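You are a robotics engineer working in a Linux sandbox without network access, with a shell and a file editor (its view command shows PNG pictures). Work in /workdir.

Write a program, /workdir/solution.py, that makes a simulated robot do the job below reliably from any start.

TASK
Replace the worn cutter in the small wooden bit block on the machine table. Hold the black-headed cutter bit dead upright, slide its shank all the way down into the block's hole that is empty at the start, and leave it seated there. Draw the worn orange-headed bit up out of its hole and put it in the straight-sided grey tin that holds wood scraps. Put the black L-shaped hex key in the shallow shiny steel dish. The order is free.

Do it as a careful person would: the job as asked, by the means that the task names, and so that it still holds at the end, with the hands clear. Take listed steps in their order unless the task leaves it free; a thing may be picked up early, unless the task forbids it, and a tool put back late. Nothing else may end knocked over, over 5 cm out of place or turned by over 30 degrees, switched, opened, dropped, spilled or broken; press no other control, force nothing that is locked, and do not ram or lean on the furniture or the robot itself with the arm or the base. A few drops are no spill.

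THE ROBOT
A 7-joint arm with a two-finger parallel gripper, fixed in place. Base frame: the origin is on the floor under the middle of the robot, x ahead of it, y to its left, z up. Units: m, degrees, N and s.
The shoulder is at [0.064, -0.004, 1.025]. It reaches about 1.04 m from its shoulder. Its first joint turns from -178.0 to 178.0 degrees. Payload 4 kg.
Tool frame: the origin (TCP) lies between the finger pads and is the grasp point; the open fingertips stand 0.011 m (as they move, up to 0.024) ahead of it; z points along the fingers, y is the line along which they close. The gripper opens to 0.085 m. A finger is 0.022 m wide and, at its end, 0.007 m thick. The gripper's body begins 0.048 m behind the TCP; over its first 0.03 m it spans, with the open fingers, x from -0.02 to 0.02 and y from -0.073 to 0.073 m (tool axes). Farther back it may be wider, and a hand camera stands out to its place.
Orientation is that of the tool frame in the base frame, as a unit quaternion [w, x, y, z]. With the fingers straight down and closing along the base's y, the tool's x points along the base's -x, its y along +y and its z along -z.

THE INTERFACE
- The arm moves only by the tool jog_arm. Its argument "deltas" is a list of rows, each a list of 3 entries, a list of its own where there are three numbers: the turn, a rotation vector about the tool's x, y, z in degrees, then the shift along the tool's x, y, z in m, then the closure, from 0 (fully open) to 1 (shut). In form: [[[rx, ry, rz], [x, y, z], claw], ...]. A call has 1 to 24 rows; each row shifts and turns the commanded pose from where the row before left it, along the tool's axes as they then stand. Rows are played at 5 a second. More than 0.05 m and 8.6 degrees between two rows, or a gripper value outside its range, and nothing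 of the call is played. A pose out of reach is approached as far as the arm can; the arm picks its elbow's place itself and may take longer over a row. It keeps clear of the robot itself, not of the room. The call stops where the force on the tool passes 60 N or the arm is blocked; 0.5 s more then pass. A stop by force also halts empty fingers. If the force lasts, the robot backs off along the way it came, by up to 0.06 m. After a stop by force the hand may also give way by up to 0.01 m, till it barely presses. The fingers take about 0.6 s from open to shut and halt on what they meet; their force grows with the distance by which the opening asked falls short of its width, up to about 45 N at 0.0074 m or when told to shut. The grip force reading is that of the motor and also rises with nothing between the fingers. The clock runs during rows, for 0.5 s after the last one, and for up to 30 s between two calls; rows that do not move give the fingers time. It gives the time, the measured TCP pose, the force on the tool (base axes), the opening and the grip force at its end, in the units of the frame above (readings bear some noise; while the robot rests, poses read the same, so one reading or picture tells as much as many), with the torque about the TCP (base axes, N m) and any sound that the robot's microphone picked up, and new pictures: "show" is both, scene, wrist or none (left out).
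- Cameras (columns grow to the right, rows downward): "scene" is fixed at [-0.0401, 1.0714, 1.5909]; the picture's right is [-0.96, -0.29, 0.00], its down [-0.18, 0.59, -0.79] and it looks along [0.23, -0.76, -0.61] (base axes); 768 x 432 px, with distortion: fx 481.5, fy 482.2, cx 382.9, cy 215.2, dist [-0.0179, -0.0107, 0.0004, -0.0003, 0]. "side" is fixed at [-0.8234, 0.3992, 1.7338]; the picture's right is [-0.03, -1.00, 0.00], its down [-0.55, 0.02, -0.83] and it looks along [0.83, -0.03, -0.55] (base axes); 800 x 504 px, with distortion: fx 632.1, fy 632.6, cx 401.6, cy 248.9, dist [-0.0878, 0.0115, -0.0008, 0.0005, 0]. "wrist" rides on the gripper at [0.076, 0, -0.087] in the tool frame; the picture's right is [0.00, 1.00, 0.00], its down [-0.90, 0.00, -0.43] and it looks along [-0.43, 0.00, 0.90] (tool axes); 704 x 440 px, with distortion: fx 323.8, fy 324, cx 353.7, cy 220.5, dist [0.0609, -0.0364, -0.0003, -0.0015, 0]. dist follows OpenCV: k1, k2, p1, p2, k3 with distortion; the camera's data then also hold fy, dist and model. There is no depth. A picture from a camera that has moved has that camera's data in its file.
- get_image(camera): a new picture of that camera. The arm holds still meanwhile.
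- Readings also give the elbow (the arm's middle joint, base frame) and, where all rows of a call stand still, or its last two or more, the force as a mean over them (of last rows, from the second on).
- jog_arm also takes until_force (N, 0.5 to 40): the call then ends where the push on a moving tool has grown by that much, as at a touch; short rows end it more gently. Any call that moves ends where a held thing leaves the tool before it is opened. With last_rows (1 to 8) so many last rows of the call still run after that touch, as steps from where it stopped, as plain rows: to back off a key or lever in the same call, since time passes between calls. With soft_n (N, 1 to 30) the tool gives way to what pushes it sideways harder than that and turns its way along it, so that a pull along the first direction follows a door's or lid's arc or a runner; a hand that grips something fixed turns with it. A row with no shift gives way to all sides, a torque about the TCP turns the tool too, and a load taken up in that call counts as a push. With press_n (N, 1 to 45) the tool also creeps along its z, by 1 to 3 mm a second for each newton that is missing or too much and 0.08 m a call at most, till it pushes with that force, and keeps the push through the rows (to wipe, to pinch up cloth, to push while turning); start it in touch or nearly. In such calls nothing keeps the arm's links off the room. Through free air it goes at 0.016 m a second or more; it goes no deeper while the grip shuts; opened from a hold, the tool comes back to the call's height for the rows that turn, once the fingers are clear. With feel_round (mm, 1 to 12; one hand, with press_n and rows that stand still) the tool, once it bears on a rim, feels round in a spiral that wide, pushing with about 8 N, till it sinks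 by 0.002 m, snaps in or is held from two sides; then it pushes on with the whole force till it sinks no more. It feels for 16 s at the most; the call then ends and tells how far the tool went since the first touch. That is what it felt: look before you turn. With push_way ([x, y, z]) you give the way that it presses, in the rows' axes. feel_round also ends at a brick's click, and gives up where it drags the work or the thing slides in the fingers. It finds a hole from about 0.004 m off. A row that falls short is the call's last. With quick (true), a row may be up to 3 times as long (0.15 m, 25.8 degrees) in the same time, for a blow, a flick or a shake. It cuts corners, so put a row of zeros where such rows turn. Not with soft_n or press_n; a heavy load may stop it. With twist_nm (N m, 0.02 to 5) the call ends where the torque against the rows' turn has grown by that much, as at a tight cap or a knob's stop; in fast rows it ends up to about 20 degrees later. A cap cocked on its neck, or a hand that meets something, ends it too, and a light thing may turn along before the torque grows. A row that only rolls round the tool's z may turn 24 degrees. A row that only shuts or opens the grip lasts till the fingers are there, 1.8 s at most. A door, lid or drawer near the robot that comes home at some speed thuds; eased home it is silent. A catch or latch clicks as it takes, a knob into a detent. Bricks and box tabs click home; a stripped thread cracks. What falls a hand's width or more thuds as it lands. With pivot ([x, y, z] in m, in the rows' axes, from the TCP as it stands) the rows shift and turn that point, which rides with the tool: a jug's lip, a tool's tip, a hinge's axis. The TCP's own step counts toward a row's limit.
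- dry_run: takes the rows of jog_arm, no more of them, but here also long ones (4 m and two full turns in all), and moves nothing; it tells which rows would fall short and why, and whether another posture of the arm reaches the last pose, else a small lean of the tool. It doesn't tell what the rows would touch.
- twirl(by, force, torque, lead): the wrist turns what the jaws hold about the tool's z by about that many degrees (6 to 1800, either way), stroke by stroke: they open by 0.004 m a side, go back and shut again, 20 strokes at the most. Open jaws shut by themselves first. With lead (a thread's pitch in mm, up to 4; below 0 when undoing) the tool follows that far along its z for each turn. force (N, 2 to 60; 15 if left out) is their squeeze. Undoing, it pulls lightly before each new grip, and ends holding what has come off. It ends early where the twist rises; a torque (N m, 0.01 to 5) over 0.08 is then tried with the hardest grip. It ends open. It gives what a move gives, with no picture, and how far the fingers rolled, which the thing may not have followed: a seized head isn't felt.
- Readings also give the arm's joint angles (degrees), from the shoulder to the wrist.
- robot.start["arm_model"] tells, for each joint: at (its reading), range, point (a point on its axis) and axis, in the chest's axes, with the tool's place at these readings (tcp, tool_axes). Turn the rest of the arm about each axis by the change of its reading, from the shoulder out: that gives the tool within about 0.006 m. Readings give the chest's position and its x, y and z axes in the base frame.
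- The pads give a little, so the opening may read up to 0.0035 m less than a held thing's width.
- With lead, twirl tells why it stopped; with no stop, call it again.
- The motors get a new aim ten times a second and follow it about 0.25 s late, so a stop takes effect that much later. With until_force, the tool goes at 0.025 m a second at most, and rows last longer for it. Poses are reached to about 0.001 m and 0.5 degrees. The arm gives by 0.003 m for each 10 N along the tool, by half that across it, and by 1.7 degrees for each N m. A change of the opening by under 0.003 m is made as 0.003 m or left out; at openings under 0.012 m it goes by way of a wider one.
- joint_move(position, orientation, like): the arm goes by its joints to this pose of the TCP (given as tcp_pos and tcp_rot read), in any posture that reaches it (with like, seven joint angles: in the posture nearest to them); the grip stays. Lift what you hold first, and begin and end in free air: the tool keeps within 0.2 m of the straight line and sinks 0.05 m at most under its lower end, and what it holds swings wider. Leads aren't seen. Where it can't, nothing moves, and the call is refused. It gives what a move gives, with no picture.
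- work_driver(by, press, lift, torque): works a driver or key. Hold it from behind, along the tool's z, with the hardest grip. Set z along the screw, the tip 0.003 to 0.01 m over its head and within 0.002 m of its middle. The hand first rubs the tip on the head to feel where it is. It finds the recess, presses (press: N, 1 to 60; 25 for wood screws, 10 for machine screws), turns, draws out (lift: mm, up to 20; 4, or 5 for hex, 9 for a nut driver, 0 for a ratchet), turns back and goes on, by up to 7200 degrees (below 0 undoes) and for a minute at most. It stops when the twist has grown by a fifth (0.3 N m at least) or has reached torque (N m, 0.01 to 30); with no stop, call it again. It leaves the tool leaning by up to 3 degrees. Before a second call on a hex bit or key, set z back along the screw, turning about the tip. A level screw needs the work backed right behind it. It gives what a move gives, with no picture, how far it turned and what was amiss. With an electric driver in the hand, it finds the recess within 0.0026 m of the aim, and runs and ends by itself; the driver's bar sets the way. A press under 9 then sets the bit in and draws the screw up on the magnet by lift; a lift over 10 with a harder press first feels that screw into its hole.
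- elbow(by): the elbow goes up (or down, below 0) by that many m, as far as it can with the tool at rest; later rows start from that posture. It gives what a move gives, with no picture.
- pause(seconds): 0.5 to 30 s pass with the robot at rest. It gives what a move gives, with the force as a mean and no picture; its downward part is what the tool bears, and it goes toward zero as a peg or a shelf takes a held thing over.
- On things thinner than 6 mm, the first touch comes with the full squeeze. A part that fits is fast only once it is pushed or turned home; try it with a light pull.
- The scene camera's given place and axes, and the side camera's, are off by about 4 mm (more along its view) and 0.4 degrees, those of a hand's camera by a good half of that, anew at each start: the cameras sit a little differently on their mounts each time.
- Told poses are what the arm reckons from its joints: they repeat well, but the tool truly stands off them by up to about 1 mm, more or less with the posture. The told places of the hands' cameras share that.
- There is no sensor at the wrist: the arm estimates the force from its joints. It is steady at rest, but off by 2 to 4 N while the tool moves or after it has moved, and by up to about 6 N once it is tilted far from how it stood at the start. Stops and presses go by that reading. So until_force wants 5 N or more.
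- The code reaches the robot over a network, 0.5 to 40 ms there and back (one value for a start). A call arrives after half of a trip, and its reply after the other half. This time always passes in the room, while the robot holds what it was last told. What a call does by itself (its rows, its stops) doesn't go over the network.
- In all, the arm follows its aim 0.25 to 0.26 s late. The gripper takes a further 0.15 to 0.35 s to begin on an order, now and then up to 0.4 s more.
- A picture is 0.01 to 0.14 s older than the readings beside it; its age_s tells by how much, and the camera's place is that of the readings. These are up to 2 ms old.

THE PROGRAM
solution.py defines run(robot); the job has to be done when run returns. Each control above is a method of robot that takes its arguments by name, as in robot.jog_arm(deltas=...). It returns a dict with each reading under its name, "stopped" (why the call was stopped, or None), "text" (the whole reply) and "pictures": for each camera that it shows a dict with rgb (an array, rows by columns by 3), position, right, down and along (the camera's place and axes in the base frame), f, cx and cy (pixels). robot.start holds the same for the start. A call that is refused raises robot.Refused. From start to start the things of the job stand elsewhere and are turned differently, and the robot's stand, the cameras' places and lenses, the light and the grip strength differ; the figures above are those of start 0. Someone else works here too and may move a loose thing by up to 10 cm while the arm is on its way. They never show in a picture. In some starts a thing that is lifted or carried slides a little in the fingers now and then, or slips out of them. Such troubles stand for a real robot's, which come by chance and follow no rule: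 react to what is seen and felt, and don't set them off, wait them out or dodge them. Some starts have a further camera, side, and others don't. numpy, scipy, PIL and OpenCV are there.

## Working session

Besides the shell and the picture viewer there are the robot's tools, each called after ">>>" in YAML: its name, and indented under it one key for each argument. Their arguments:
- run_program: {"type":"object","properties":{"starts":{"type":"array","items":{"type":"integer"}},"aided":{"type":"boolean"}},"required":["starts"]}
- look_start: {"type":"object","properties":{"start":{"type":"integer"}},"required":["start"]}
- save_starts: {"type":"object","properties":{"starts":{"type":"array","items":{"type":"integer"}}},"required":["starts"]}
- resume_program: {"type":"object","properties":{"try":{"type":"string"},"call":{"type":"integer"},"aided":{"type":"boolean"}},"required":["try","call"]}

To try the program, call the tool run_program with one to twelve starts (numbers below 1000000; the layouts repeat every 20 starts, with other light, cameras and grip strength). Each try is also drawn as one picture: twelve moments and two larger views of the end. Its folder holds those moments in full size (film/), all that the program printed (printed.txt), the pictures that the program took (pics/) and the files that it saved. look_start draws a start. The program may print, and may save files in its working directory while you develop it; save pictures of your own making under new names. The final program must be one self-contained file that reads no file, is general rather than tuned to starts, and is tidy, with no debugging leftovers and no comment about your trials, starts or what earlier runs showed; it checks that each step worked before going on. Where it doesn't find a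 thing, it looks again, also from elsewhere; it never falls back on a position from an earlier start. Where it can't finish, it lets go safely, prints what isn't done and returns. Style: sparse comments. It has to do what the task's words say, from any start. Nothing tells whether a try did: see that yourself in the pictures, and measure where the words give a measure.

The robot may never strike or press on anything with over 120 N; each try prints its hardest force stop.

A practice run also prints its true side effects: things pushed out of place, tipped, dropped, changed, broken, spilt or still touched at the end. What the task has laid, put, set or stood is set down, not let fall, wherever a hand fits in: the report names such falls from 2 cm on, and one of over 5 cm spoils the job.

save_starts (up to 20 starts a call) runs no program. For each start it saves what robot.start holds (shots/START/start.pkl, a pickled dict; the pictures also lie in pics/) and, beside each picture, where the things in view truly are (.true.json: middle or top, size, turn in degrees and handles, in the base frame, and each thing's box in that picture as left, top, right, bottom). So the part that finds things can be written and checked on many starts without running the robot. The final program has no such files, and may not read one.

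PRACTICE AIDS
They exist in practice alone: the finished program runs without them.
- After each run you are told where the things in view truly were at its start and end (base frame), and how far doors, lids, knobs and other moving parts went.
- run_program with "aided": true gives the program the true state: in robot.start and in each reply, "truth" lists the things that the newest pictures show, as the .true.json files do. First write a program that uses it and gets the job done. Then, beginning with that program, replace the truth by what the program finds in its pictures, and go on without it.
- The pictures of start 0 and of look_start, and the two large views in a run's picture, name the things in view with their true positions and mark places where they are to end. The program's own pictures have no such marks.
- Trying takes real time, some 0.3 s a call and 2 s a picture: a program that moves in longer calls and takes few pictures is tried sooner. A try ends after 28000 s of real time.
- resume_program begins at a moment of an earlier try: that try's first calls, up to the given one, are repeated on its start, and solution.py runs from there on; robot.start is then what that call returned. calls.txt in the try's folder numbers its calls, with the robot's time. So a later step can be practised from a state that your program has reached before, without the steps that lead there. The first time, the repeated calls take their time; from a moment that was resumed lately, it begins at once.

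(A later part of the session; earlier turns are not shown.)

View /workdir/runs/021_start1042/film.png

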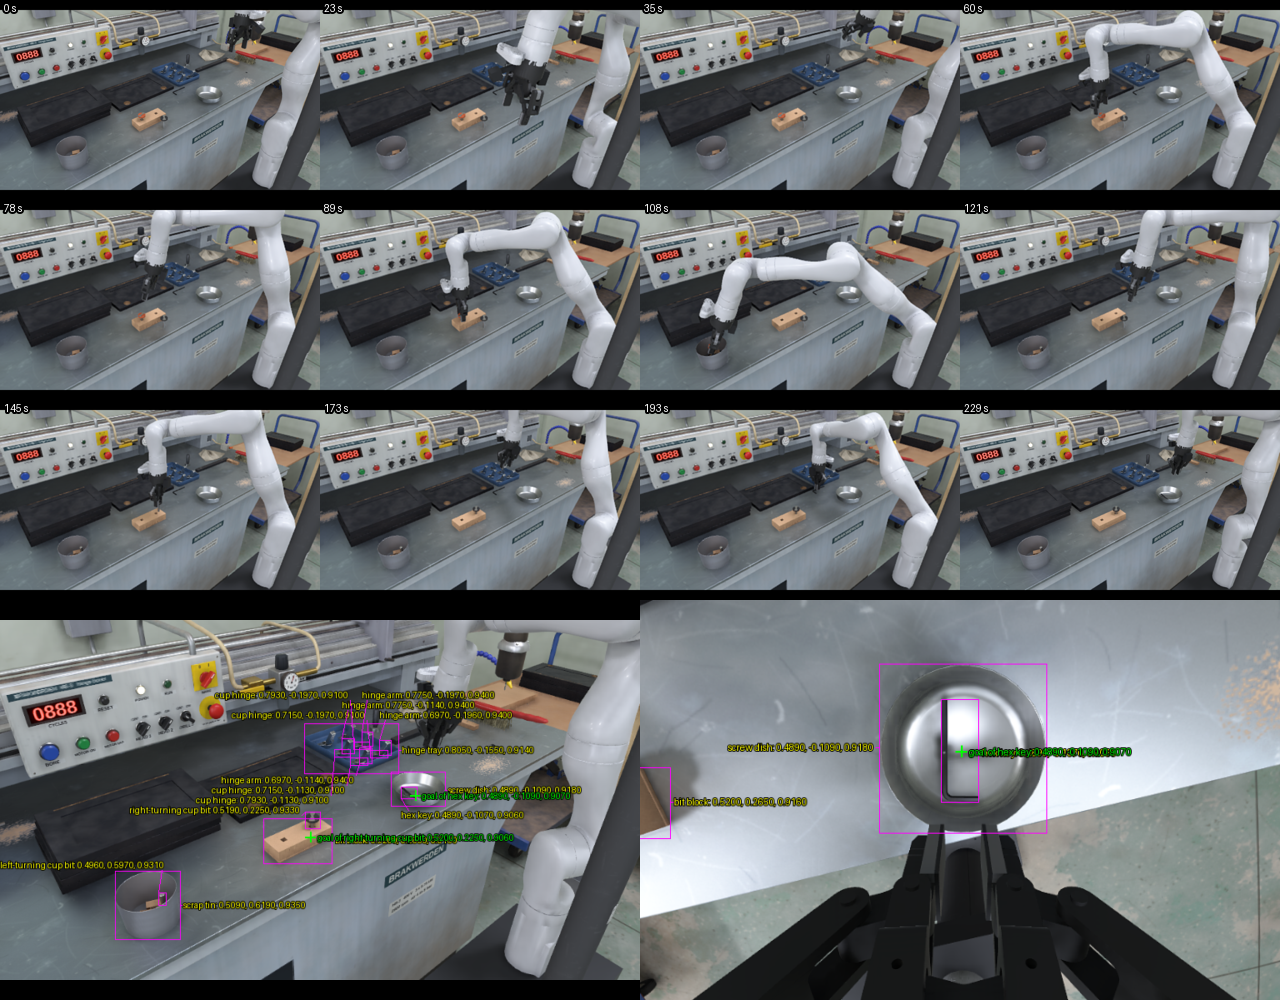

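>>> run_program:
  starts: [1231,1252,1273,1294,1315,1336,1357,1378,1399]

```text
start 1231: the program ran to its end; ended at 366 s after 194 calls; force stops 0; side effects: none; picture: runs/022_start1231/film.png
truly, at the start (base frame, m): right-turning cup bit middle [0.377, 0.422, 0.927], turned -24.0 degrees; right hole of the bit block top [0.237, 0.428, 0.906], turned -45.0 degrees; left-turning cup bit middle [0.18, 0.484, 0.933], turned -45.0 degrees; scrap tin middle [0.053, 0.691, 0.935], turned 10.0 degrees; hex key middle [0.358, 0.278, 0.902], turned -52.0 degrees; screw dish middle [0.504, 0.186, 0.918], turned -144.0 degrees; bit block middle [0.208, 0.456, 0.916], turned -45.0 degrees; scrap block middle [0.028, 0.691, 0.91], turned -86.0 degrees; scrap block middle [0.053, 0.691, 0.91], turned -78.0 degrees; scrap block middle [0.077, 0.691, 0.91], turned -70.0 degrees
truly, at the end (base frame, m): right-turning cup bit middle [0.238, 0.428, 0.933], turned -88.0 degrees; right hole of the bit block top [0.237, 0.428, 0.906], turned -45.0 degrees; left-turning cup bit middle [0.052, 0.69, 0.921], turned -14.0 degrees; scrap tin middle [0.053, 0.691, 0.935], turned 10.0 degrees; hex key middle [0.51, 0.178, 0.906], turned -148.0 degrees; screw dish middle [0.512, 0.179, 0.918], turned -144.0 degrees; hinge arm middle [0.601, 0.314, 0.94], turned to -0.0 degrees (shut 0.0, open 100.0); hinge arm middle [0.659, 0.255, 0.94], turned to -0.0 degrees (shut 0.0, open 100.0); cup hinge middle [0.614, 0.327, 0.91], turned -43.0 degrees; cup hinge middle [0.673, 0.268, 0.91], turned -48.0 degrees; hinge arm middle [0.657, 0.368, 0.94], turned to -0.0 degrees (shut 0.0, open 100.0); hinge arm middle [0.715, 0.31, 0.94], turned to -0.0 degrees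 (shut 0.0, open 100.0); cup hinge middle [0.669, 0.382, 0.91], turned -41.0 degrees; cup hinge middle [0.728, 0.323, 0.91], turned -45.0 degrees; hinge tray middle [0.707, 0.361, 0.914], turned -45.0 degrees; hinge arm middle [0.711, 0.425, 0.94], turned to -0.0 degrees (shut 0.0, open 100.0)
truly, parts that move: hinge arm turns from 0 (shut) to 100 (open) degrees: -0 at the start, -0 to -0 on the way, -0 at the end; hinge arm turns from 0 (shut) to 100 (open) degrees: -0 at the start, -0 to -0 on the way, -0 at the end; hinge arm turns from 0 (shut) to 100 (open) degrees: -0 at the start, -0 to -0 on the way, -0 at the end; hinge arm turns from 0 (shut) to 100 (open) degrees: -0 at the start, -0 to -0 on the way, -0 at the end; drill head slides from 0 (shut) to 192 (open) mm: -0 at the start, -0 to -0 on the way, -0 at the end; hinge arm turns from 0 (shut) to 100 (open) degrees: -0 at the start, -0 to -0 on the way, -0 at the end; air valve lever turns from 0 (shut) to 90 (open) degrees: 90 at the start, 90 to 90 on the way, 90 at the end; mains switch turns from 0 (shut) to 90 (open) degrees: 90 at the start, 90 to 90 on the way, 90 at the end
Done: the new bit is seated, the worn bit is in the tin and the hex key is in the dish.

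start 1252: the program ran to its end; ended at 445 s after 219 calls; force stops 0; side effects: none; picture: runs/022_start1252/film.png
truly, at the start (base frame, m): right-turning cup bit middle [0.453, 0.528, 0.927], turned 35.0 degrees; right hole of the bit block top [0.301, 0.506, 0.906], turned -45.0 degrees; left-turning cup bit middle [0.244, 0.562, 0.933], turned -45.0 degrees; scrap tin middle [0.095, 0.688, 0.935], turned -2.0 degrees; hex key middle [0.496, 0.331, 0.902], turned -102.0 degrees; screw dish middle [0.59, 0.23, 0.918], turned -45.0 degrees; bit block middle [0.272, 0.534, 0.916], turned -45.0 degrees; scrap block middle [0.119, 0.683, 0.91], turned -82.0 degrees; scrap block middle [0.095, 0.688, 0.91], turned -90.0 degrees; scrap block middle [0.072, 0.693, 0.91], turned -97.0 degrees
truly, at the end (base frame, m): right-turning cup bit middle [0.302, 0.506, 0.933], turned -53.0 degrees; right hole of the bit block top [0.302, 0.506, 0.906], turned -44.0 degrees; left-turning cup bit middle [0.097, 0.691, 0.923], turned -15.0 degrees; scrap tin middle [0.095, 0.688, 0.935], turned -2.0 degrees; hex key middle [0.588, 0.227, 0.906], turned -150.0 degrees; screw dish middle [0.59, 0.23, 0.918], turned -45.0 degrees; hinge arm middle [0.723, 0.333, 0.94], turned to -0.0 degrees (shut 0.0, open 100.0); hinge arm middle [0.665, 0.391, 0.94], turned to -0.0 degrees (shut 0.0, open 100.0); cup hinge middle [0.737, 0.345, 0.91], turned -48.0 degrees; cup hinge middle [0.677, 0.404, 0.91], turned -43.0 degrees; hinge arm middle [0.779, 0.387, 0.94], turned to -0.0 degrees (shut 0.0, open 100.0); hinge arm middle [0.721, 0.446, 0.94], turned to -0.0 degrees (shut 0.0, open 100.0); cup hinge middle [0.792, 0.4, 0.91], turned -45.0 degrees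; cup hinge middle [0.733, 0.46, 0.91], turned -41.0 degrees; hinge tray middle [0.771, 0.438, 0.914], turned -45.0 degrees; hinge arm middle [0.835, 0.442, 0.94], turned to -0.0 degrees (shut 0.0, open 100.0)
truly, parts that move: drill head slides from 0 (shut) to 192 (open) mm: -0 at the start, -0 to -0 on the way, -0 at the end; hinge arm turns from 0 (shut) to 100 (open) degrees: -0 at the start, -0 to -0 on the way, -0 at the end; hinge arm turns from 0 (shut) to 100 (open) degrees: -0 at the start, -0 to -0 on the way, -0 at the end; hinge arm turns from 0 (shut) to 100 (open) degrees: -0 at the start, -0 to -0 on the way, -0 at the end; emergency stop button slides from 0 (shut) to 12 (open) mm: 0 at the start, 0 to 0 on the way, 0 at the end; first head switch turns from 0 (shut) to 90 (open) degrees: 90 at the start, 90 to 90 on the way, 90 at the end; motor stop button slides from 0 (shut) to 5 (open) mm: -0 at the start, -0 to -0 on the way, -0 at the end; hinge arm turns from 0 (shut) to 100 (open) degrees: -0 at the start, -0 to -0 on the way, -0 at the end
Done: the new bit is seated, the worn bit is in the tin and the hex key is in the dish.

start 1273: the program ran to its end; ended at 206 s after 113 calls; force stops 0; side effects: none; picture: runs/022_start1273/film.png
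truly, at the start (base frame, m): right-turning cup bit middle [0.531, 0.36, 0.927], turned -28.0 degrees; right hole of the bit block top [0.329, 0.477, 0.906], turned -45.0 degrees; left-turning cup bit middle [0.273, 0.533, 0.933], turned -45.0 degrees; scrap tin middle [0.231, 0.675, 0.935], turned 137.0 degrees; hex key middle [0.308, 0.359, 0.902], turned -42.0 degrees; screw dish middle [0.607, 0.251, 0.918], turned -43.0 degrees; bit block middle [0.301, 0.505, 0.916], turned -45.0 degrees; scrap block middle [0.246, 0.656, 0.91], turned 41.0 degrees; scrap block middle [0.231, 0.675, 0.91], turned 49.0 degrees; scrap block middle [0.216, 0.695, 0.91], turned 57.0 degrees
truly, at the end (base frame, m): right-turning cup bit middle [0.337, 0.472, 0.933], turned -19.0 degrees; right hole of the bit block top [0.338, 0.472, 0.906], turned -45.0 degrees; left-turning cup bit middle [0.229, 0.672, 0.921], turned -8.0 degrees; scrap tin middle [0.231, 0.675, 0.935], turned 137.0 degrees; hex key middle [0.606, 0.252, 0.906], turned -150.0 degrees; screw dish middle [0.607, 0.251, 0.918], turned -43.0 degrees; hinge arm middle [0.694, 0.362, 0.94], turned to -0.0 degrees (shut 0.0, open 100.0); hinge arm middle [0.752, 0.304, 0.94], turned to -0.0 degrees (shut 0.0, open 100.0); cup hinge middle [0.706, 0.376, 0.91], turned -43.0 degrees; cup hinge middle [0.766, 0.316, 0.91], turned -48.0 degrees; hinge arm middle [0.749, 0.417, 0.94], turned to -0.0 degrees (shut 0.0, open 100.0); hinge arm middle [0.808, 0.359, 0.94], turned to -0.0 degrees (shut 0.0, open 100.0); cup hinge middle [0.761, 0.431, 0.91], turned -41.0 degrees; cup hinge middle [0.821, 0.372, 0.91], turned -45.0 degrees; hinge tray middle [0.8, 0.41, 0.914], turned -45.0 degrees; hinge arm middle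 [0.803, 0.474, 0.94], turned to -0.0 degrees (shut 0.0, open 100.0)
truly, parts that move: drill head slides from 0 (shut) to 192 (open) mm: -0 at the start, -0 to -0 on the way, -0 at the end; drill bit turns from 0 (shut) to 360 (open) degrees: 0 at the start, 0 to 0 on the way, 0 at the end; hinge arm turns from 0 (shut) to 100 (open) degrees: -0 at the start, -0 to -0 on the way, -0 at the end; hinge arm turns from 0 (shut) to 100 (open) degrees: -0 at the start, -0 to -0 on the way, -0 at the end; hinge arm turns from 0 (shut) to 100 (open) degrees: -0 at the start, -0 to -0 on the way, -0 at the end; first head switch turns from 0 (shut) to 90 (open) degrees: 90 at the start, 90 to 90 on the way, 90 at the end; second head switch turns from 0 (shut) to 90 (open) degrees: 90 at the start, 90 to 90 on the way, 90 at the end; emergency stop button slides from 0 (shut) to 12 (open) mm: 0 at the start, 0 to 0 on the way, 0 at the end
Done: the new bit is seated, the worn bit is in the tin and the hex key is in the dish.

start 1294: the program ran to its end; ended at 344 s after 163 calls; force stops 0; side effects: none; picture: runs/022_start1294/film.png
truly, at the start (base frame, m): right-turning cup bit middle [0.355, 0.062, 0.927], turned 147.0 degrees; right hole of the bit block top [0.356, 0.21, 0.906], turned -90.0 degrees; left-turning cup bit middle [0.356, 0.29, 0.933], turned -90.0 degrees; scrap tin middle [0.388, 0.468, 0.935], turned -101.0 degrees; hex key middle [0.382, -0.056, 0.902], turned -23.0 degrees; screw dish middle [0.382, -0.246, 0.918], turned 108.0 degrees; bit block middle [0.356, 0.25, 0.916], turned -90.0 degrees; bored door panel middle [0.626, 0.135, 0.909], turned -89.0 degrees; hinge arm middle [0.533, -0.129, 0.94],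 turned to -0.0 degrees (shut 0.0, open 100.0)
truly, at the end (base frame, m): right-turning cup bit middle [0.356, 0.21, 0.933], turned 169.0 degrees; right hole of the bit block top [0.356, 0.21, 0.906], turned -90.0 degrees; left-turning cup bit middle [0.386, 0.467, 0.921], turned -109.0 degrees; scrap tin middle [0.388, 0.468, 0.935], turned -101.0 degrees; hex key middle [0.383, -0.241, 0.906], turned -30.0 degrees; screw dish middle [0.382, -0.246, 0.918], turned 108.0 degrees; hinge arm middle [0.533, -0.211, 0.94], turned to -0.0 degrees (shut 0.0, open 100.0); hinge arm middle [0.533, -0.129, 0.94], turned to -0.0 degrees (shut 0.0, open 100.0); cup hinge middle [0.551, -0.212, 0.91], turned -93.0 degrees; cup hinge middle [0.551, -0.128, 0.91], turned -88.0 degrees; hinge arm middle [0.611, -0.212, 0.94], turned to -0.0 degrees (shut 0.0, open 100.0); hinge arm middle [0.611, -0.129, 0.94], turned to -0.0 degrees (shut 0.0, open 100.0); cup hinge middle [0.629, -0.212, 0.91], turned -90.0 degrees; cup hinge middle [0.629, -0.128, 0.91], turned -86.0 degrees; hinge tray middle [0.641, -0.17, 0.914], turned -90.0 degrees; hinge arm middle [0.689, -0.213, 0.94], turned to -0.0 degrees (shut 0.0, open 100.0)
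truly, parts that move: hinge arm turns from 0 (shut) to 100 (open) degrees: -0 at the start, -0 to -0 on the way, -0 at the end; hinge arm turns from 0 (shut) to 100 (open) degrees: -0 at the start, -0 to -0 on the way, -0 at the end; hinge arm turns from 0 (shut) to 100 (open) degrees: -0 at the start, -0 to -0 on the way, -0 at the end; hinge arm turns from 0 (shut) to 100 (open) degrees: -0 at the start, -0 to -0 on the way, -0 at the end; hinge arm turns from 0 (shut) to 100 (open) degrees: -0 at the start, -0 to -0 on the way, -0 at the end; hinge arm turns from 0 (shut) to 100 (open) degrees: -0 at the start, -0 to -0 on the way, -0 at the end; hinge arm turns from 0 (shut) to 100 (open) degrees: -0 at the start, -0 to -0 on the way, -0 at the end; mains switch turns from 0 (shut) to 90 (open) degrees: 90 at the start, 90 to 90 on the way, 90 at the end
Done: the new bit is seated, the worn bit is in the tin and the hex key is in the dish.

start 1315: the program ran to its end; ended at 206 s after 108 calls; force stops 0; side effects: none; picture: runs/022_start1315/film.png
truly, at the start (base frame, m): right-turning cup bit middle [0.415, 0.156, 0.927], turned 158.0 degrees; right hole of the bit block top [0.387, 0.26, 0.906], turned -90.0 degrees; left-turning cup bit middle [0.387, 0.34, 0.933], turned -90.0 degrees; scrap tin middle [0.353, 0.572, 0.935], turned 127.0 degrees; hex key middle [0.352, 0.009, 0.902], turned 86.0 degrees; screw dish middle [0.368, -0.186, 0.918], turned 23.0 degrees; hinge arm middle [0.564, -0.079, 0.94], turned to -0.0 degrees (shut 0.0, open 100.0); hinge arm middle [0.564, -0.161, 0.94], turned to -0.0 degrees (shut 0.0, open 100.0); cup hinge middle [0.582, -0.078, 0.91], turned -88.0 degrees; hinge arm middle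 [0.642, -0.079, 0.94], turned to -0.0 degrees (shut 0.0, open 100.0); cup hinge middle [0.582, -0.162, 0.91], turned -93.0 degrees; hinge arm middle [0.642, -0.162, 0.94], turned to -0.0 degrees (shut 0.0, open 100.0); cup hinge middle [0.66, -0.078, 0.91], turned -86.0 degrees; hinge tray middle [0.672, -0.12, 0.914], turned -90.0 degrees; cup hinge middle [0.66, -0.162, 0.91], turned -90.0 degrees; hinge arm middle [0.72, -0.077, 0.94], turned to -0.0 degrees (shut 0.0, open 100.0)
truly, at the end (base frame, m): right-turning cup bit middle [0.387, 0.26, 0.933], turned 172.0 degrees; right hole of the bit block top [0.387, 0.26, 0.906], turned -90.0 degrees; left-turning cup bit middle [0.349, 0.568, 0.921], turned -80.0 degrees; scrap tin middle [0.353, 0.572, 0.935], turned 127.0 degrees; hex key middle [0.367, -0.181, 0.906], turned -29.0 degrees; screw dish middle [0.368, -0.186, 0.918], turned 23.0 degrees; hinge arm middle [0.564, -0.161, 0.94], turned to -0.0 degrees (shut 0.0, open 100.0); hinge arm middle [0.564, -0.079, 0.94], turned to -0.0 degrees (shut 0.0, open 100.0); cup hinge middle [0.582, -0.162, 0.91], turned -93.0 degrees; cup hinge middle [0.582, -0.078, 0.91], turned -88.0 degrees; hinge arm middle [0.642, -0.162, 0.94], turned to -0.0 degrees (shut 0.0, open 100.0); hinge arm middle [0.642, -0.079, 0.94], turned to -0.0 degrees (shut 0.0, open 100.0); cup hinge middle [0.66, -0.162, 0.91], turned -90.0 degrees; cup hinge middle [0.66, -0.078, 0.91], turned -86.0 degrees; hinge tray middle [0.672, -0.12, 0.914], turned -90.0 degrees; hinge arm middle [0.72, -0.163, 0.94], turned to -0.0 degrees (shut 0.0, open 100.0)
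truly, parts that move: hinge arm turns from 0 (shut) to 100 (open) degrees: -0 at the start, -0 to -0 on the way, -0 at the end; hinge arm turns from 0 (shut) to 100 (open) degrees: -0 at the start, -0 to -0 on the way, -0 at the end; hinge arm turns from 0 (shut) to 100 (open) degrees: -0 at the start, -0 to -0 on the way, -0 at the end; hinge arm turns from 0 (shut) to 100 (open) degrees: -0 at the start, -0 to -0 on the way, -0 at the end; hinge arm turns from 0 (shut) to 100 (open) degrees: -0 at the start, -0 to -0 on the way, -0 at the end; drill head slides from 0 (shut) to 192 (open) mm: -0 at the start, -0 to -0 on the way, -0 at the end; hinge arm turns from 0 (shut) to 100 (open) degrees: -0 at the start, -0 to -0 on the way, -0 at the end; air valve lever turns from 0 (shut) to 90 (open) degrees: 90 at the start, 90 to 90 on the way, 90 at the end
Done: the new bit is seated, the worn bit is in the tin and the hex key is in the dish.

start 1336: the program ran to its end; ended at 287 s after 155 calls; force stops 0; side effects: none; picture: runs/022_start1336/film.png
truly, at the start (base frame, m): right-turning cup bit middle [0.538, 0.054, 0.927], turned 136.0 degrees; right hole of the bit block top [0.47, 0.161, 0.906], turned -90.0 degrees; left-turning cup bit middle [0.47, 0.241, 0.933], turned -90.0 degrees; scrap tin middle [0.502, 0.367, 0.935], turned -48.0 degrees; hex key middle [0.369, 0.008, 0.902], turned -101.0 degrees; screw dish middle [0.523, -0.213, 0.918], turned -160.0 degrees; bit block middle [0.47, 0.201, 0.916], turned -90.0 degrees; scrap block middle [0.515, 0.346, 0.91], turned -128.0 degrees; scrap block middle [0.502, 0.367, 0.91], turned -136.0 degrees; scrap block middle [0.489, 0.387, 0.91], turned -144.0 degrees
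truly, at the end (base frame, m): right-turning cup bit middle [0.47, 0.161, 0.933], turned 151.0 degrees; right hole of the bit block top [0.47, 0.161, 0.906], turned -90.0 degrees; left-turning cup bit middle [0.506, 0.369, 0.921], turned -62.0 degrees; scrap tin middle [0.502, 0.367, 0.935], turned -48.0 degrees; hex key middle [0.528, -0.21, 0.906], turned -30.0 degrees; screw dish middle [0.526, -0.215, 0.918], turned -159.0 degrees; hinge arm middle [0.647, -0.178, 0.94], turned to -0.0 degrees (shut 0.0, open 100.0); hinge arm middle [0.647, -0.26, 0.94], turned to -0.0 degrees (shut 0.0, open 100.0); cup hinge middle [0.665, -0.177, 0.91], turned -88.0 degrees; cup hinge middle [0.665, -0.261, 0.91], turned -93.0 degrees; hinge arm middle [0.725, -0.178, 0.94], turned to -0.0 degrees (shut 0.0, open 100.0); hinge arm middle [0.725, -0.261, 0.94], turned to -0.0 degrees (shut 0.0, open 100.0); cup hinge middle [0.743, -0.177, 0.91], turned -86.0 degrees; cup hinge middle [0.743, -0.261, 0.91], turned -90.0 degrees; hinge tray middle [0.755, -0.219, 0.914], turned -90.0 degrees; hinge arm middle [0.803, -0.177, 0.94], turned to -0.0 degrees (shut 0.0, open 100.0)
truly, parts that move: hinge arm turns from 0 (shut) to 100 (open) degrees: -0 at the start, -0 to -0 on the way, -0 at the end; hinge arm turns from 0 (shut) to 100 (open) degrees: -0 at the start, -0 to -0 on the way, -0 at the end; hinge arm turns from 0 (shut) to 100 (open) degrees: -0 at the start, -0 to -0 on the way, -0 at the end; drill head slides from 0 (shut) to 192 (open) mm: -0 at the start, -0 to -0 on the way, -0 at the end; mains switch turns from 0 (shut) to 90 (open) degrees: 90 at the start, 90 to 90 on the way, 90 at the end; air valve lever turns from 0 (shut) to 90 (open) degrees: 90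 at the start, 90 to 90 on the way, 90 at the end; emergency stop button slides from 0 (shut) to 12 (open) mm: 0 at the start, 0 to 0 on the way, 0 at the end; hinge arm turns from 0 (shut) to 100 (open) degrees: -0 at the start, -0 to -0 on the way, -0 at the end
Done: the new bit is seated, the worn bit is in the tin and the hex key is in the dish.

start 1357: the program ran to its end; ended at 207 s after 111 calls; force stops 0; side effects: none; picture: runs/022_start1357/film.png
truly, at the start (base frame, m): right-turning cup bit middle [0.438, 0.199, 0.927], turned -14.0 degrees; right hole of the bit block top [0.36, 0.21, 0.906], turned -90.0 degrees; left-turning cup bit middle [0.36, 0.29, 0.933], turned -90.0 degrees; scrap tin middle [0.389, 0.447, 0.935], turned 110.0 degrees; hex key middle [0.349, -0.021, 0.902], turned -12.0 degrees; screw dish middle [0.401, -0.263, 0.918], turned -174.0 degrees; bit block middle [0.36, 0.25, 0.916], turned -90.0 degrees; scrap block middle [0.394, 0.423, 0.91], turned 14.0 degrees; scrap block middle [0.389, 0.447, 0.91], turned 22.0 degrees; scrap block middle [0.385, 0.471, 0.91], turned 30.0 degrees
truly, at the end (base frame, m): right-turning cup bit middle [0.36, 0.21, 0.933], turned -9.0 degrees; right hole of the bit block top [0.36, 0.21, 0.906], turned -90.0 degrees; left-turning cup bit middle [0.397, 0.445, 0.921], turned -96.0 degrees; scrap tin middle [0.389, 0.447, 0.935], turned 110.0 degrees; hex key middle [0.4, -0.266, 0.906], turned -45.0 degrees; screw dish middle [0.401, -0.263, 0.918], turned -174.0 degrees; hinge arm middle [0.537, -0.211, 0.94], turned to -0.0 degrees (shut 0.0, open 100.0); hinge arm middle [0.537, -0.129, 0.94], turned to -0.0 degrees (shut 0.0, open 100.0);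 cup hinge middle [0.555, -0.212, 0.91], turned -93.0 degrees; cup hinge middle [0.555, -0.128, 0.91], turned -88.0 degrees; hinge arm middle [0.615, -0.212, 0.94], turned to -0.0 degrees (shut 0.0, open 100.0); hinge arm middle [0.615, -0.129, 0.94], turned to -0.0 degrees (shut 0.0, open 100.0); cup hinge middle [0.633, -0.212, 0.91], turned -90.0 degrees; hinge tray middle [0.645, -0.17, 0.914], turned -90.0 degrees; cup hinge middle [0.633, -0.128, 0.91], turned -86.0 degrees; hinge arm middle [0.693, -0.213, 0.94], turned to -0.0 degrees (shut 0.0, open 100.0)
truly, parts that move: hinge arm turns from 0 (shut) to 100 (open) degrees: -0 at the start, -0 to -0 on the way, -0 at the end; hinge arm turns from 0 (shut) to 100 (open) degrees: -0 at the start, -0 to -0 on the way, -0 at the end; hinge arm turns from 0 (shut) to 100 (open) degrees: -0 at the start, -0 to -0 on the way, -0 at the end; hinge arm turns from 0 (shut) to 100 (open) degrees: -0 at the start, -0 to -0 on the way, -0 at the end; hinge arm turns from 0 (shut) to 100 (open) degrees: -0 at the start, -0 to -0 on the way, -0 at the end; hinge arm turns from 0 (shut) to 100 (open) degrees: -0 at the start, -0 to -0 on the way, -0 at the end; hinge arm turns from 0 (shut) to 100 (open) degrees: -0 at the start, -0 to -0 on the way, -0 at the end; gauge needle turns from 0 (shut) to 270 (open) degrees: 162 at the start, 162 to 162 on the way, 162 at the end
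Done: the new bit is seated, the worn bit is in the tin and the hex key is in the dish.

start 1378: the program ran to its end; ended at 201 s after 109 calls; force stops 0; side effects: none; picture: runs/022_start1378/film.png
truly, at the start (base frame, m): right-turning cup bit middle [0.576, -0.026, 0.927], turned -49.0 degrees; right hole of the bit block top [0.47, 0.122, 0.906], turned -90.0 degrees; left-turning cup bit middle [0.47, 0.202, 0.933], turned -90.0 degrees; scrap tin middle [0.525, 0.467, 0.935], turned -62.0 degrees; hex key middle [0.486, -0.088, 0.902], turned -177.0 degrees; screw dish middle [0.504, -0.264, 0.918], turned 19.0 degrees; bit block middle [0.47, 0.162, 0.916], turned -90.0 degrees; scrap block middle [0.533, 0.444, 0.91], turned -142.0 degrees; scrap block middle [0.525, 0.467, 0.91], turned -150.0 degrees; scrap block middle [0.517, 0.49, 0.91], turned -158.0 degrees; bored door panel middle [0.74, 0.047, 0.909], turned -89.0 degrees
truly, at the end (base frame, m): right-turning cup bit middle [0.469, 0.121, 0.933], turned -30.0 degrees; right hole of the bit block top [0.47, 0.122, 0.906], turned -90.0 degrees; left-turning cup bit middle [0.525, 0.456, 0.915], turned -166.0 degrees; scrap tin middle [0.525, 0.467, 0.935], turned -62.0 degrees; hex key middle [0.504, -0.264, 0.906], turned 150.0 degrees; screw dish middle [0.504, -0.264, 0.918], turned 19.0 degrees; hinge arm middle [0.647, -0.217, 0.94], turned to -0.0 degrees (shut 0.0, open 100.0); hinge arm middle [0.647, -0.299, 0.94], turned to -0.0 degrees (shut 0.0, open 100.0); cup hinge middle [0.665, -0.216, 0.91], turned -88.0 degrees; cup hinge middle [0.665, -0.3, 0.91], turned -93.0 degrees; hinge arm middle [0.725, -0.217, 0.94], turned to -0.0 degrees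 (shut 0.0, open 100.0); hinge arm middle [0.725, -0.3, 0.94], turned to -0.0 degrees (shut 0.0, open 100.0); cup hinge middle [0.743, -0.216, 0.91], turned -86.0 degrees; cup hinge middle [0.743, -0.3, 0.91], turned -90.0 degrees; hinge tray middle [0.755, -0.258, 0.914], turned -90.0 degrees; hinge arm middle [0.803, -0.216, 0.94], turned to -0.0 degrees (shut 0.0, open 100.0)
truly, parts that move: hinge arm turns from 0 (shut) to 100 (open) degrees: -0 at the start, -0 to -0 on the way, -0 at the end; hinge arm turns from 0 (shut) to 100 (open) degrees: -0 at the start, -0 to -0 on the way, -0 at the end; hinge arm turns from 0 (shut) to 100 (open) degrees: -0 at the start, -0 to -0 on the way, -0 at the end; hinge arm turns from 0 (shut) to 100 (open) degrees: -0 at the start, -0 to -0 on the way, -0 at the end; mains switch turns from 0 (shut) to 90 (open) degrees: 90 at the start, 90 to 90 on the way, 90 at the end; emergency stop button slides from 0 (shut) to 12 (open) mm: 0 at the start, 0 to 0 on the way, 0 at the end; air valve lever turns from 0 (shut) to 90 (open) degrees: 90 at the start, 90 to 90 on the way, 90 at the end; hinge arm turns from 0 (shut) to 100 (open) degrees: -0 at the start, -0 to -0 on the way, -0 at the end
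Done: the new bit is seated, the worn bit is in the tin and the hex key is in the dish.

start 1399: the program ran to its end; ended at 253 s after 146 calls; force stops 0; side effects: none; picture: runs/022_start1399/film.png
truly, at the start (base frame, m): right-turning cup bit middle [0.463, 0.112, 0.927], turned 145.0 degrees; right hole of the bit block top [0.385, 0.26, 0.906], turned -90.0 degrees; left-turning cup bit middle [0.385, 0.34, 0.933], turned -90.0 degrees; scrap tin middle [0.347, 0.47, 0.935], turned 174.0 degrees; hex key middle [0.391, 0.063, 0.902], turned -115.0 degrees; screw dish middle [0.421, -0.153, 0.918], turned -26.0 degrees; bit block middle [0.385, 0.3, 0.916], turned -90.0 degrees; hinge arm middle [0.562, -0.079, 0.94], turned to -0.0 degrees (shut 0.0, open 100.0)
truly, at the end (base frame, m): right-turning cup bit middle [0.385, 0.259, 0.933], turned 165.0 degrees; right hole of the bit block top [0.385, 0.26, 0.906], turned -90.0 degrees; left-turning cup bit middle [0.348, 0.465, 0.923], turned -31.0 degrees; scrap tin middle [0.347, 0.47, 0.935], turned 174.0 degrees; hex key middle [0.422, -0.153, 0.906], turned 165.0 degrees; screw dish middle [0.421, -0.153, 0.918], turned -26.0 degrees; hinge arm middle [0.562, -0.161, 0.94], turned to -0.0 degrees (shut 0.0, open 100.0); hinge arm middle [0.562, -0.079, 0.94], turned to -0.0 degrees (shut 0.0, open 100.0); cup hinge middle [0.58, -0.162, 0.91], turned -93.0 degrees; cup hinge middle [0.58, -0.078, 0.91], turned -88.0 degrees; hinge arm middle [0.64, -0.162, 0.94], turned to -0.0 degrees (shut 0.0, open 100.0); hinge arm middle [0.64, -0.079, 0.94], turned to -0.0 degrees (shut 0.0, open 100.0); cup hinge middle [0.658, -0.162, 0.91], turned -90.0 degrees; cup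 hinge middle [0.658, -0.078, 0.91], turned -86.0 degrees; hinge tray middle [0.67, -0.12, 0.914], turned -90.0 degrees; hinge arm middle [0.718, -0.163, 0.94], turned to -0.0 degrees (shut 0.0, open 100.0)
truly, parts that move: hinge arm turns from 0 (shut) to 100 (open) degrees: -0 at the start, -0 to -0 on the way, -0 at the end; hinge arm turns from 0 (shut) to 100 (open) degrees: -0 at the start, -0 to -0 on the way, -0 at the end; hinge arm turns from 0 (shut) to 100 (open) degrees: -0 at the start, -0 to -0 on the way, -0 at the end; hinge arm turns from 0 (shut) to 100 (open) degrees: -0 at the start, -0 to -0 on the way, -0 at the end; drill head slides from 0 (shut) to 192 (open) mm: -0 at the start, -0 to -0 on the way, -0 at the end; drill bit turns from 0 (shut) to 360 (open) degrees: 0 at the start, 0 to 0 on the way, 0 at the end; hinge arm turns from 0 (shut) to 100 (open) degrees: -0 at the start, -0 to -0 on the way, -0 at the end; hinge arm turns from 0 (shut) to 100 (open) degrees: -0 at the start, -0 to -0 on the way, -0 at the end
Done: the new bit is seated, the worn bit is in the tin and the hex key is in the dish.
```

```bash
cd /workdir/runs; ls 022_start1252; ls 022_start1252/film; cat 022_start1252/printed.txt | head; head -c 2500 022_start1252/calls.txt; echo; wc 022_start1252/calls.txt
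```

```text
calls.txt
film
film.png
pics
printed.txt
solution.py
00_0s.png
01_23s.png
02_52s.png
03_76s.png
04_101s.png
05_130s.png
06_164s.png
07_205s.png
08_259s.png
09_325s.png
10_380s.png
11_445s.png
Done: the new bit is seated, the worn bit is in the tin and the hex key is in the dish.
1 5.9 s joint_move
2 6.8 s jog_arm
3 8.8 s joint_move
4 9.7 s jog_arm
5 12.0 s joint_move
6 12.9 s jog_arm
7 16.2 s joint_move
8 17.1 s jog_arm
9 19.7 s joint_move
10 20.6 s jog_arm
11 22.7 s joint_move
12 23.6 s jog_arm
13 25.4 s joint_move
14 26.3 s jog_arm
15 28.5 s joint_move
16 29.4 s jog_arm
17 31.6 s joint_move
18 32.5 s jog_arm
19 45.2 s joint_move
20 46.1 s jog_arm
21 48.1 s joint_move
22 49.0 s jog_arm
23 51.7 s joint_move
24 53.4 s jog_arm
25 54.3 s jog_arm
26 55.5 s jog_arm
27 56.4 s jog_arm
28 58.3 s jog_arm
29 59.6 s jog_arm
30 61.2 s jog_arm
31 63.5 s jog_arm
32 67.9 s jog_arm
33 70.4 s jog_arm
34 71.3 s jog_arm
35 72.2 s jog_arm
36 73.2 s jog_arm
37 76.3 s jog_arm
38 79.0 s jog_arm
39 79.7 s jog_arm
40 80.8 s jog_arm
41 82.7 s jog_arm
42 84.2 s jog_arm
43 85.1 s jog_arm
44 86.5 s joint_move
45 87.4 s jog_arm
46 89.5 s joint_move
47 90.4 s jog_arm
48 92.5 s joint_move
49 93.4 s jog_arm
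50 95.3 s jog_arm
51 97.3 s joint_move
52 99.0 s jog_arm
53 99.9 s jog_arm
54 100.8 s jog_arm
55 101.8 s jog_arm
56 103.5 s jog_arm
57 106.3 s joint_move
58 107.2 s jog_arm
59 109.3 s joint_move
60 110.2 s jog_arm
61 116.6 s joint_move
62 117.5 s jog_arm
63 130.4 s joint_move
64 131.3 s jog_arm
65 133.1 s jog_arm
66 133.9 s jog_arm
67 135.5 s jog_arm
68 136.4 s jog_arm
69 138.7 s jog_arm
70 140.2 s jog_arm
71 141.5 s jog_arm
72 143.2 s jog_arm
73 145.2 s jog_arm
74 147.3 s jog_arm
75 149.2 s jog_arm
76 152.0 s jog_arm
77 152.7 s jog_arm
78 153.8 s jog_arm
79 155.7 s jog_arm
80 157.6 s jog_arm
81 160.7 s joint_move
82 161.6 s jog_arm
83 163.0 s joint_move
84 163.9 s jog_arm
85 170.8 s joint_move
86 171.8 s jog_arm
87 184.1 s jog_arm
88 192.2 s joint_move
89 194.0 s jog_arm
90 194.9 s jog_arm
91 196.0 s jog_arm
92 196.9 s jog_arm
93 199.0 s jog_arm
94 200.3 s jog_arm
95 202.1 s jog_arm
96 203.8 s jog_arm
97 205.3 s jog_arm
98 206.4 s jog_arm
99 208.1 s jog_arm
100 215.6 s joint_move
101 216.5 s jog_arm
102 218.6 s joint_move
103 219.5 s jog_arm
104 227.1 s joint_move
105 228.0 s jog_arm
106 237.6 s jog_arm
107 245.7 s joint_move
108 247.4 s jog_arm
109 248.3 s jog_arm
110 249.5 s jog_arm
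111 250.4 s jog_arm
112 252.7 s jog_arm
113 254.0 s jog_arm
114 255.6 s jog_arm
115 257.3 s jog_arm
116 259.0 s jog_arm
117 262.1 s jog_arm
118 266.0 s jog_arm
119 266.9 s jog_arm
120 272.8 s jog_arm
121 275.4 s jog_arm
122 276.3 s jog_arm
123 277.2 s jog_arm
124 278.8 s jog_arm
125 279.9 s jog_arm
126 280.8 s jog_arm
127 283.4 s jog_arm
128 286.1 s jog_arm
129 287.6 s jog_arm
1
 219  876 4341 022_start1252/calls.txt
```

```bash
cd /workdir/runs; for d in 020_* 021_* 022_*; do echo $d $(ls $d/pics/*wrist*.png | wc -l) $(cmp -s $d/solution.py ../solution.py && echo same); done; ls 022_start1252/pics | head -8; cat 022_start1252/pics/$(ls 022_start1252/pics | grep json | sed -n 15p) | head -c 900
cat > /workdir/dev/sheet.py <<'EOF'
import sys, glob, os, cv2, numpy as np
d=sys.argv[1]; skip=int(sys.argv[2]) if len(sys.argv)>2 else 9
fs=sorted(glob.glob(f'/workdir/runs/{d}/pics/*wrist*.png'))
fs=[f for f in fs if not os.path.basename(f).startswith('000')][skip:]
ims=[]
for f in fs:
    im=cv2.resize(cv2.imread(f),(256,160),interpolation=cv2.INTER_AREA)
    cv2.putText(im,os.path.basename(f)[:3],(3,14),0,0.5,(0,255,255),1)
    ims.append(im)
n=6
while len(ims)%n: ims.append(np.zeros_like(ims[0]))
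cv2.imwrite(f'/workdir/dev/sheet_{d}.png',np.vstack([np.hstack(ims[i:i+n]) for i in range(0,len(ims),n)]))
EOF
for d in 022_start1252 022_start1231 022_start1294 022_start1336; do python3 /workdir/dev/sheet.py $d; done
```

```text
020_start1001 35 same
021_start1020 36 same
021_start1042 32 same
021_start1063 29 same
021_start1084 33 same
021_start1105 29 same
021_start1126 29 same
021_start1147 29 same
021_start1168 29 same
021_start1189 29 same
021_start1210 35 same
022_start1231 45 same
022_start1252 49 same
022_start1273 29 same
022_start1294 40 same
022_start1315 29 same
022_start1336 38 same
022_start1357 29 same
022_start1378 29 same
022_start1399 35 same
000_scene.json
000_scene.png
000_side.json
000_side.png
000_wrist.json
000_wrist.png
003_wrist.json
003_wrist.png
{"position": [0.2696, 0.6365, 1.0861], "right": [0.9392, -0.3435, -0.0004], "down": [-0.3096, -0.8472, 0.4316], "along": [-0.1486, -0.4052, -0.902], "f": 323.8, "cx": 353.7, "cy": 220.5, "fy": 324.0, "dist": [0.0609, -0.0364, -0.0003, -0.0015, 0], "model": "radial", "age_s": 0.121}
```

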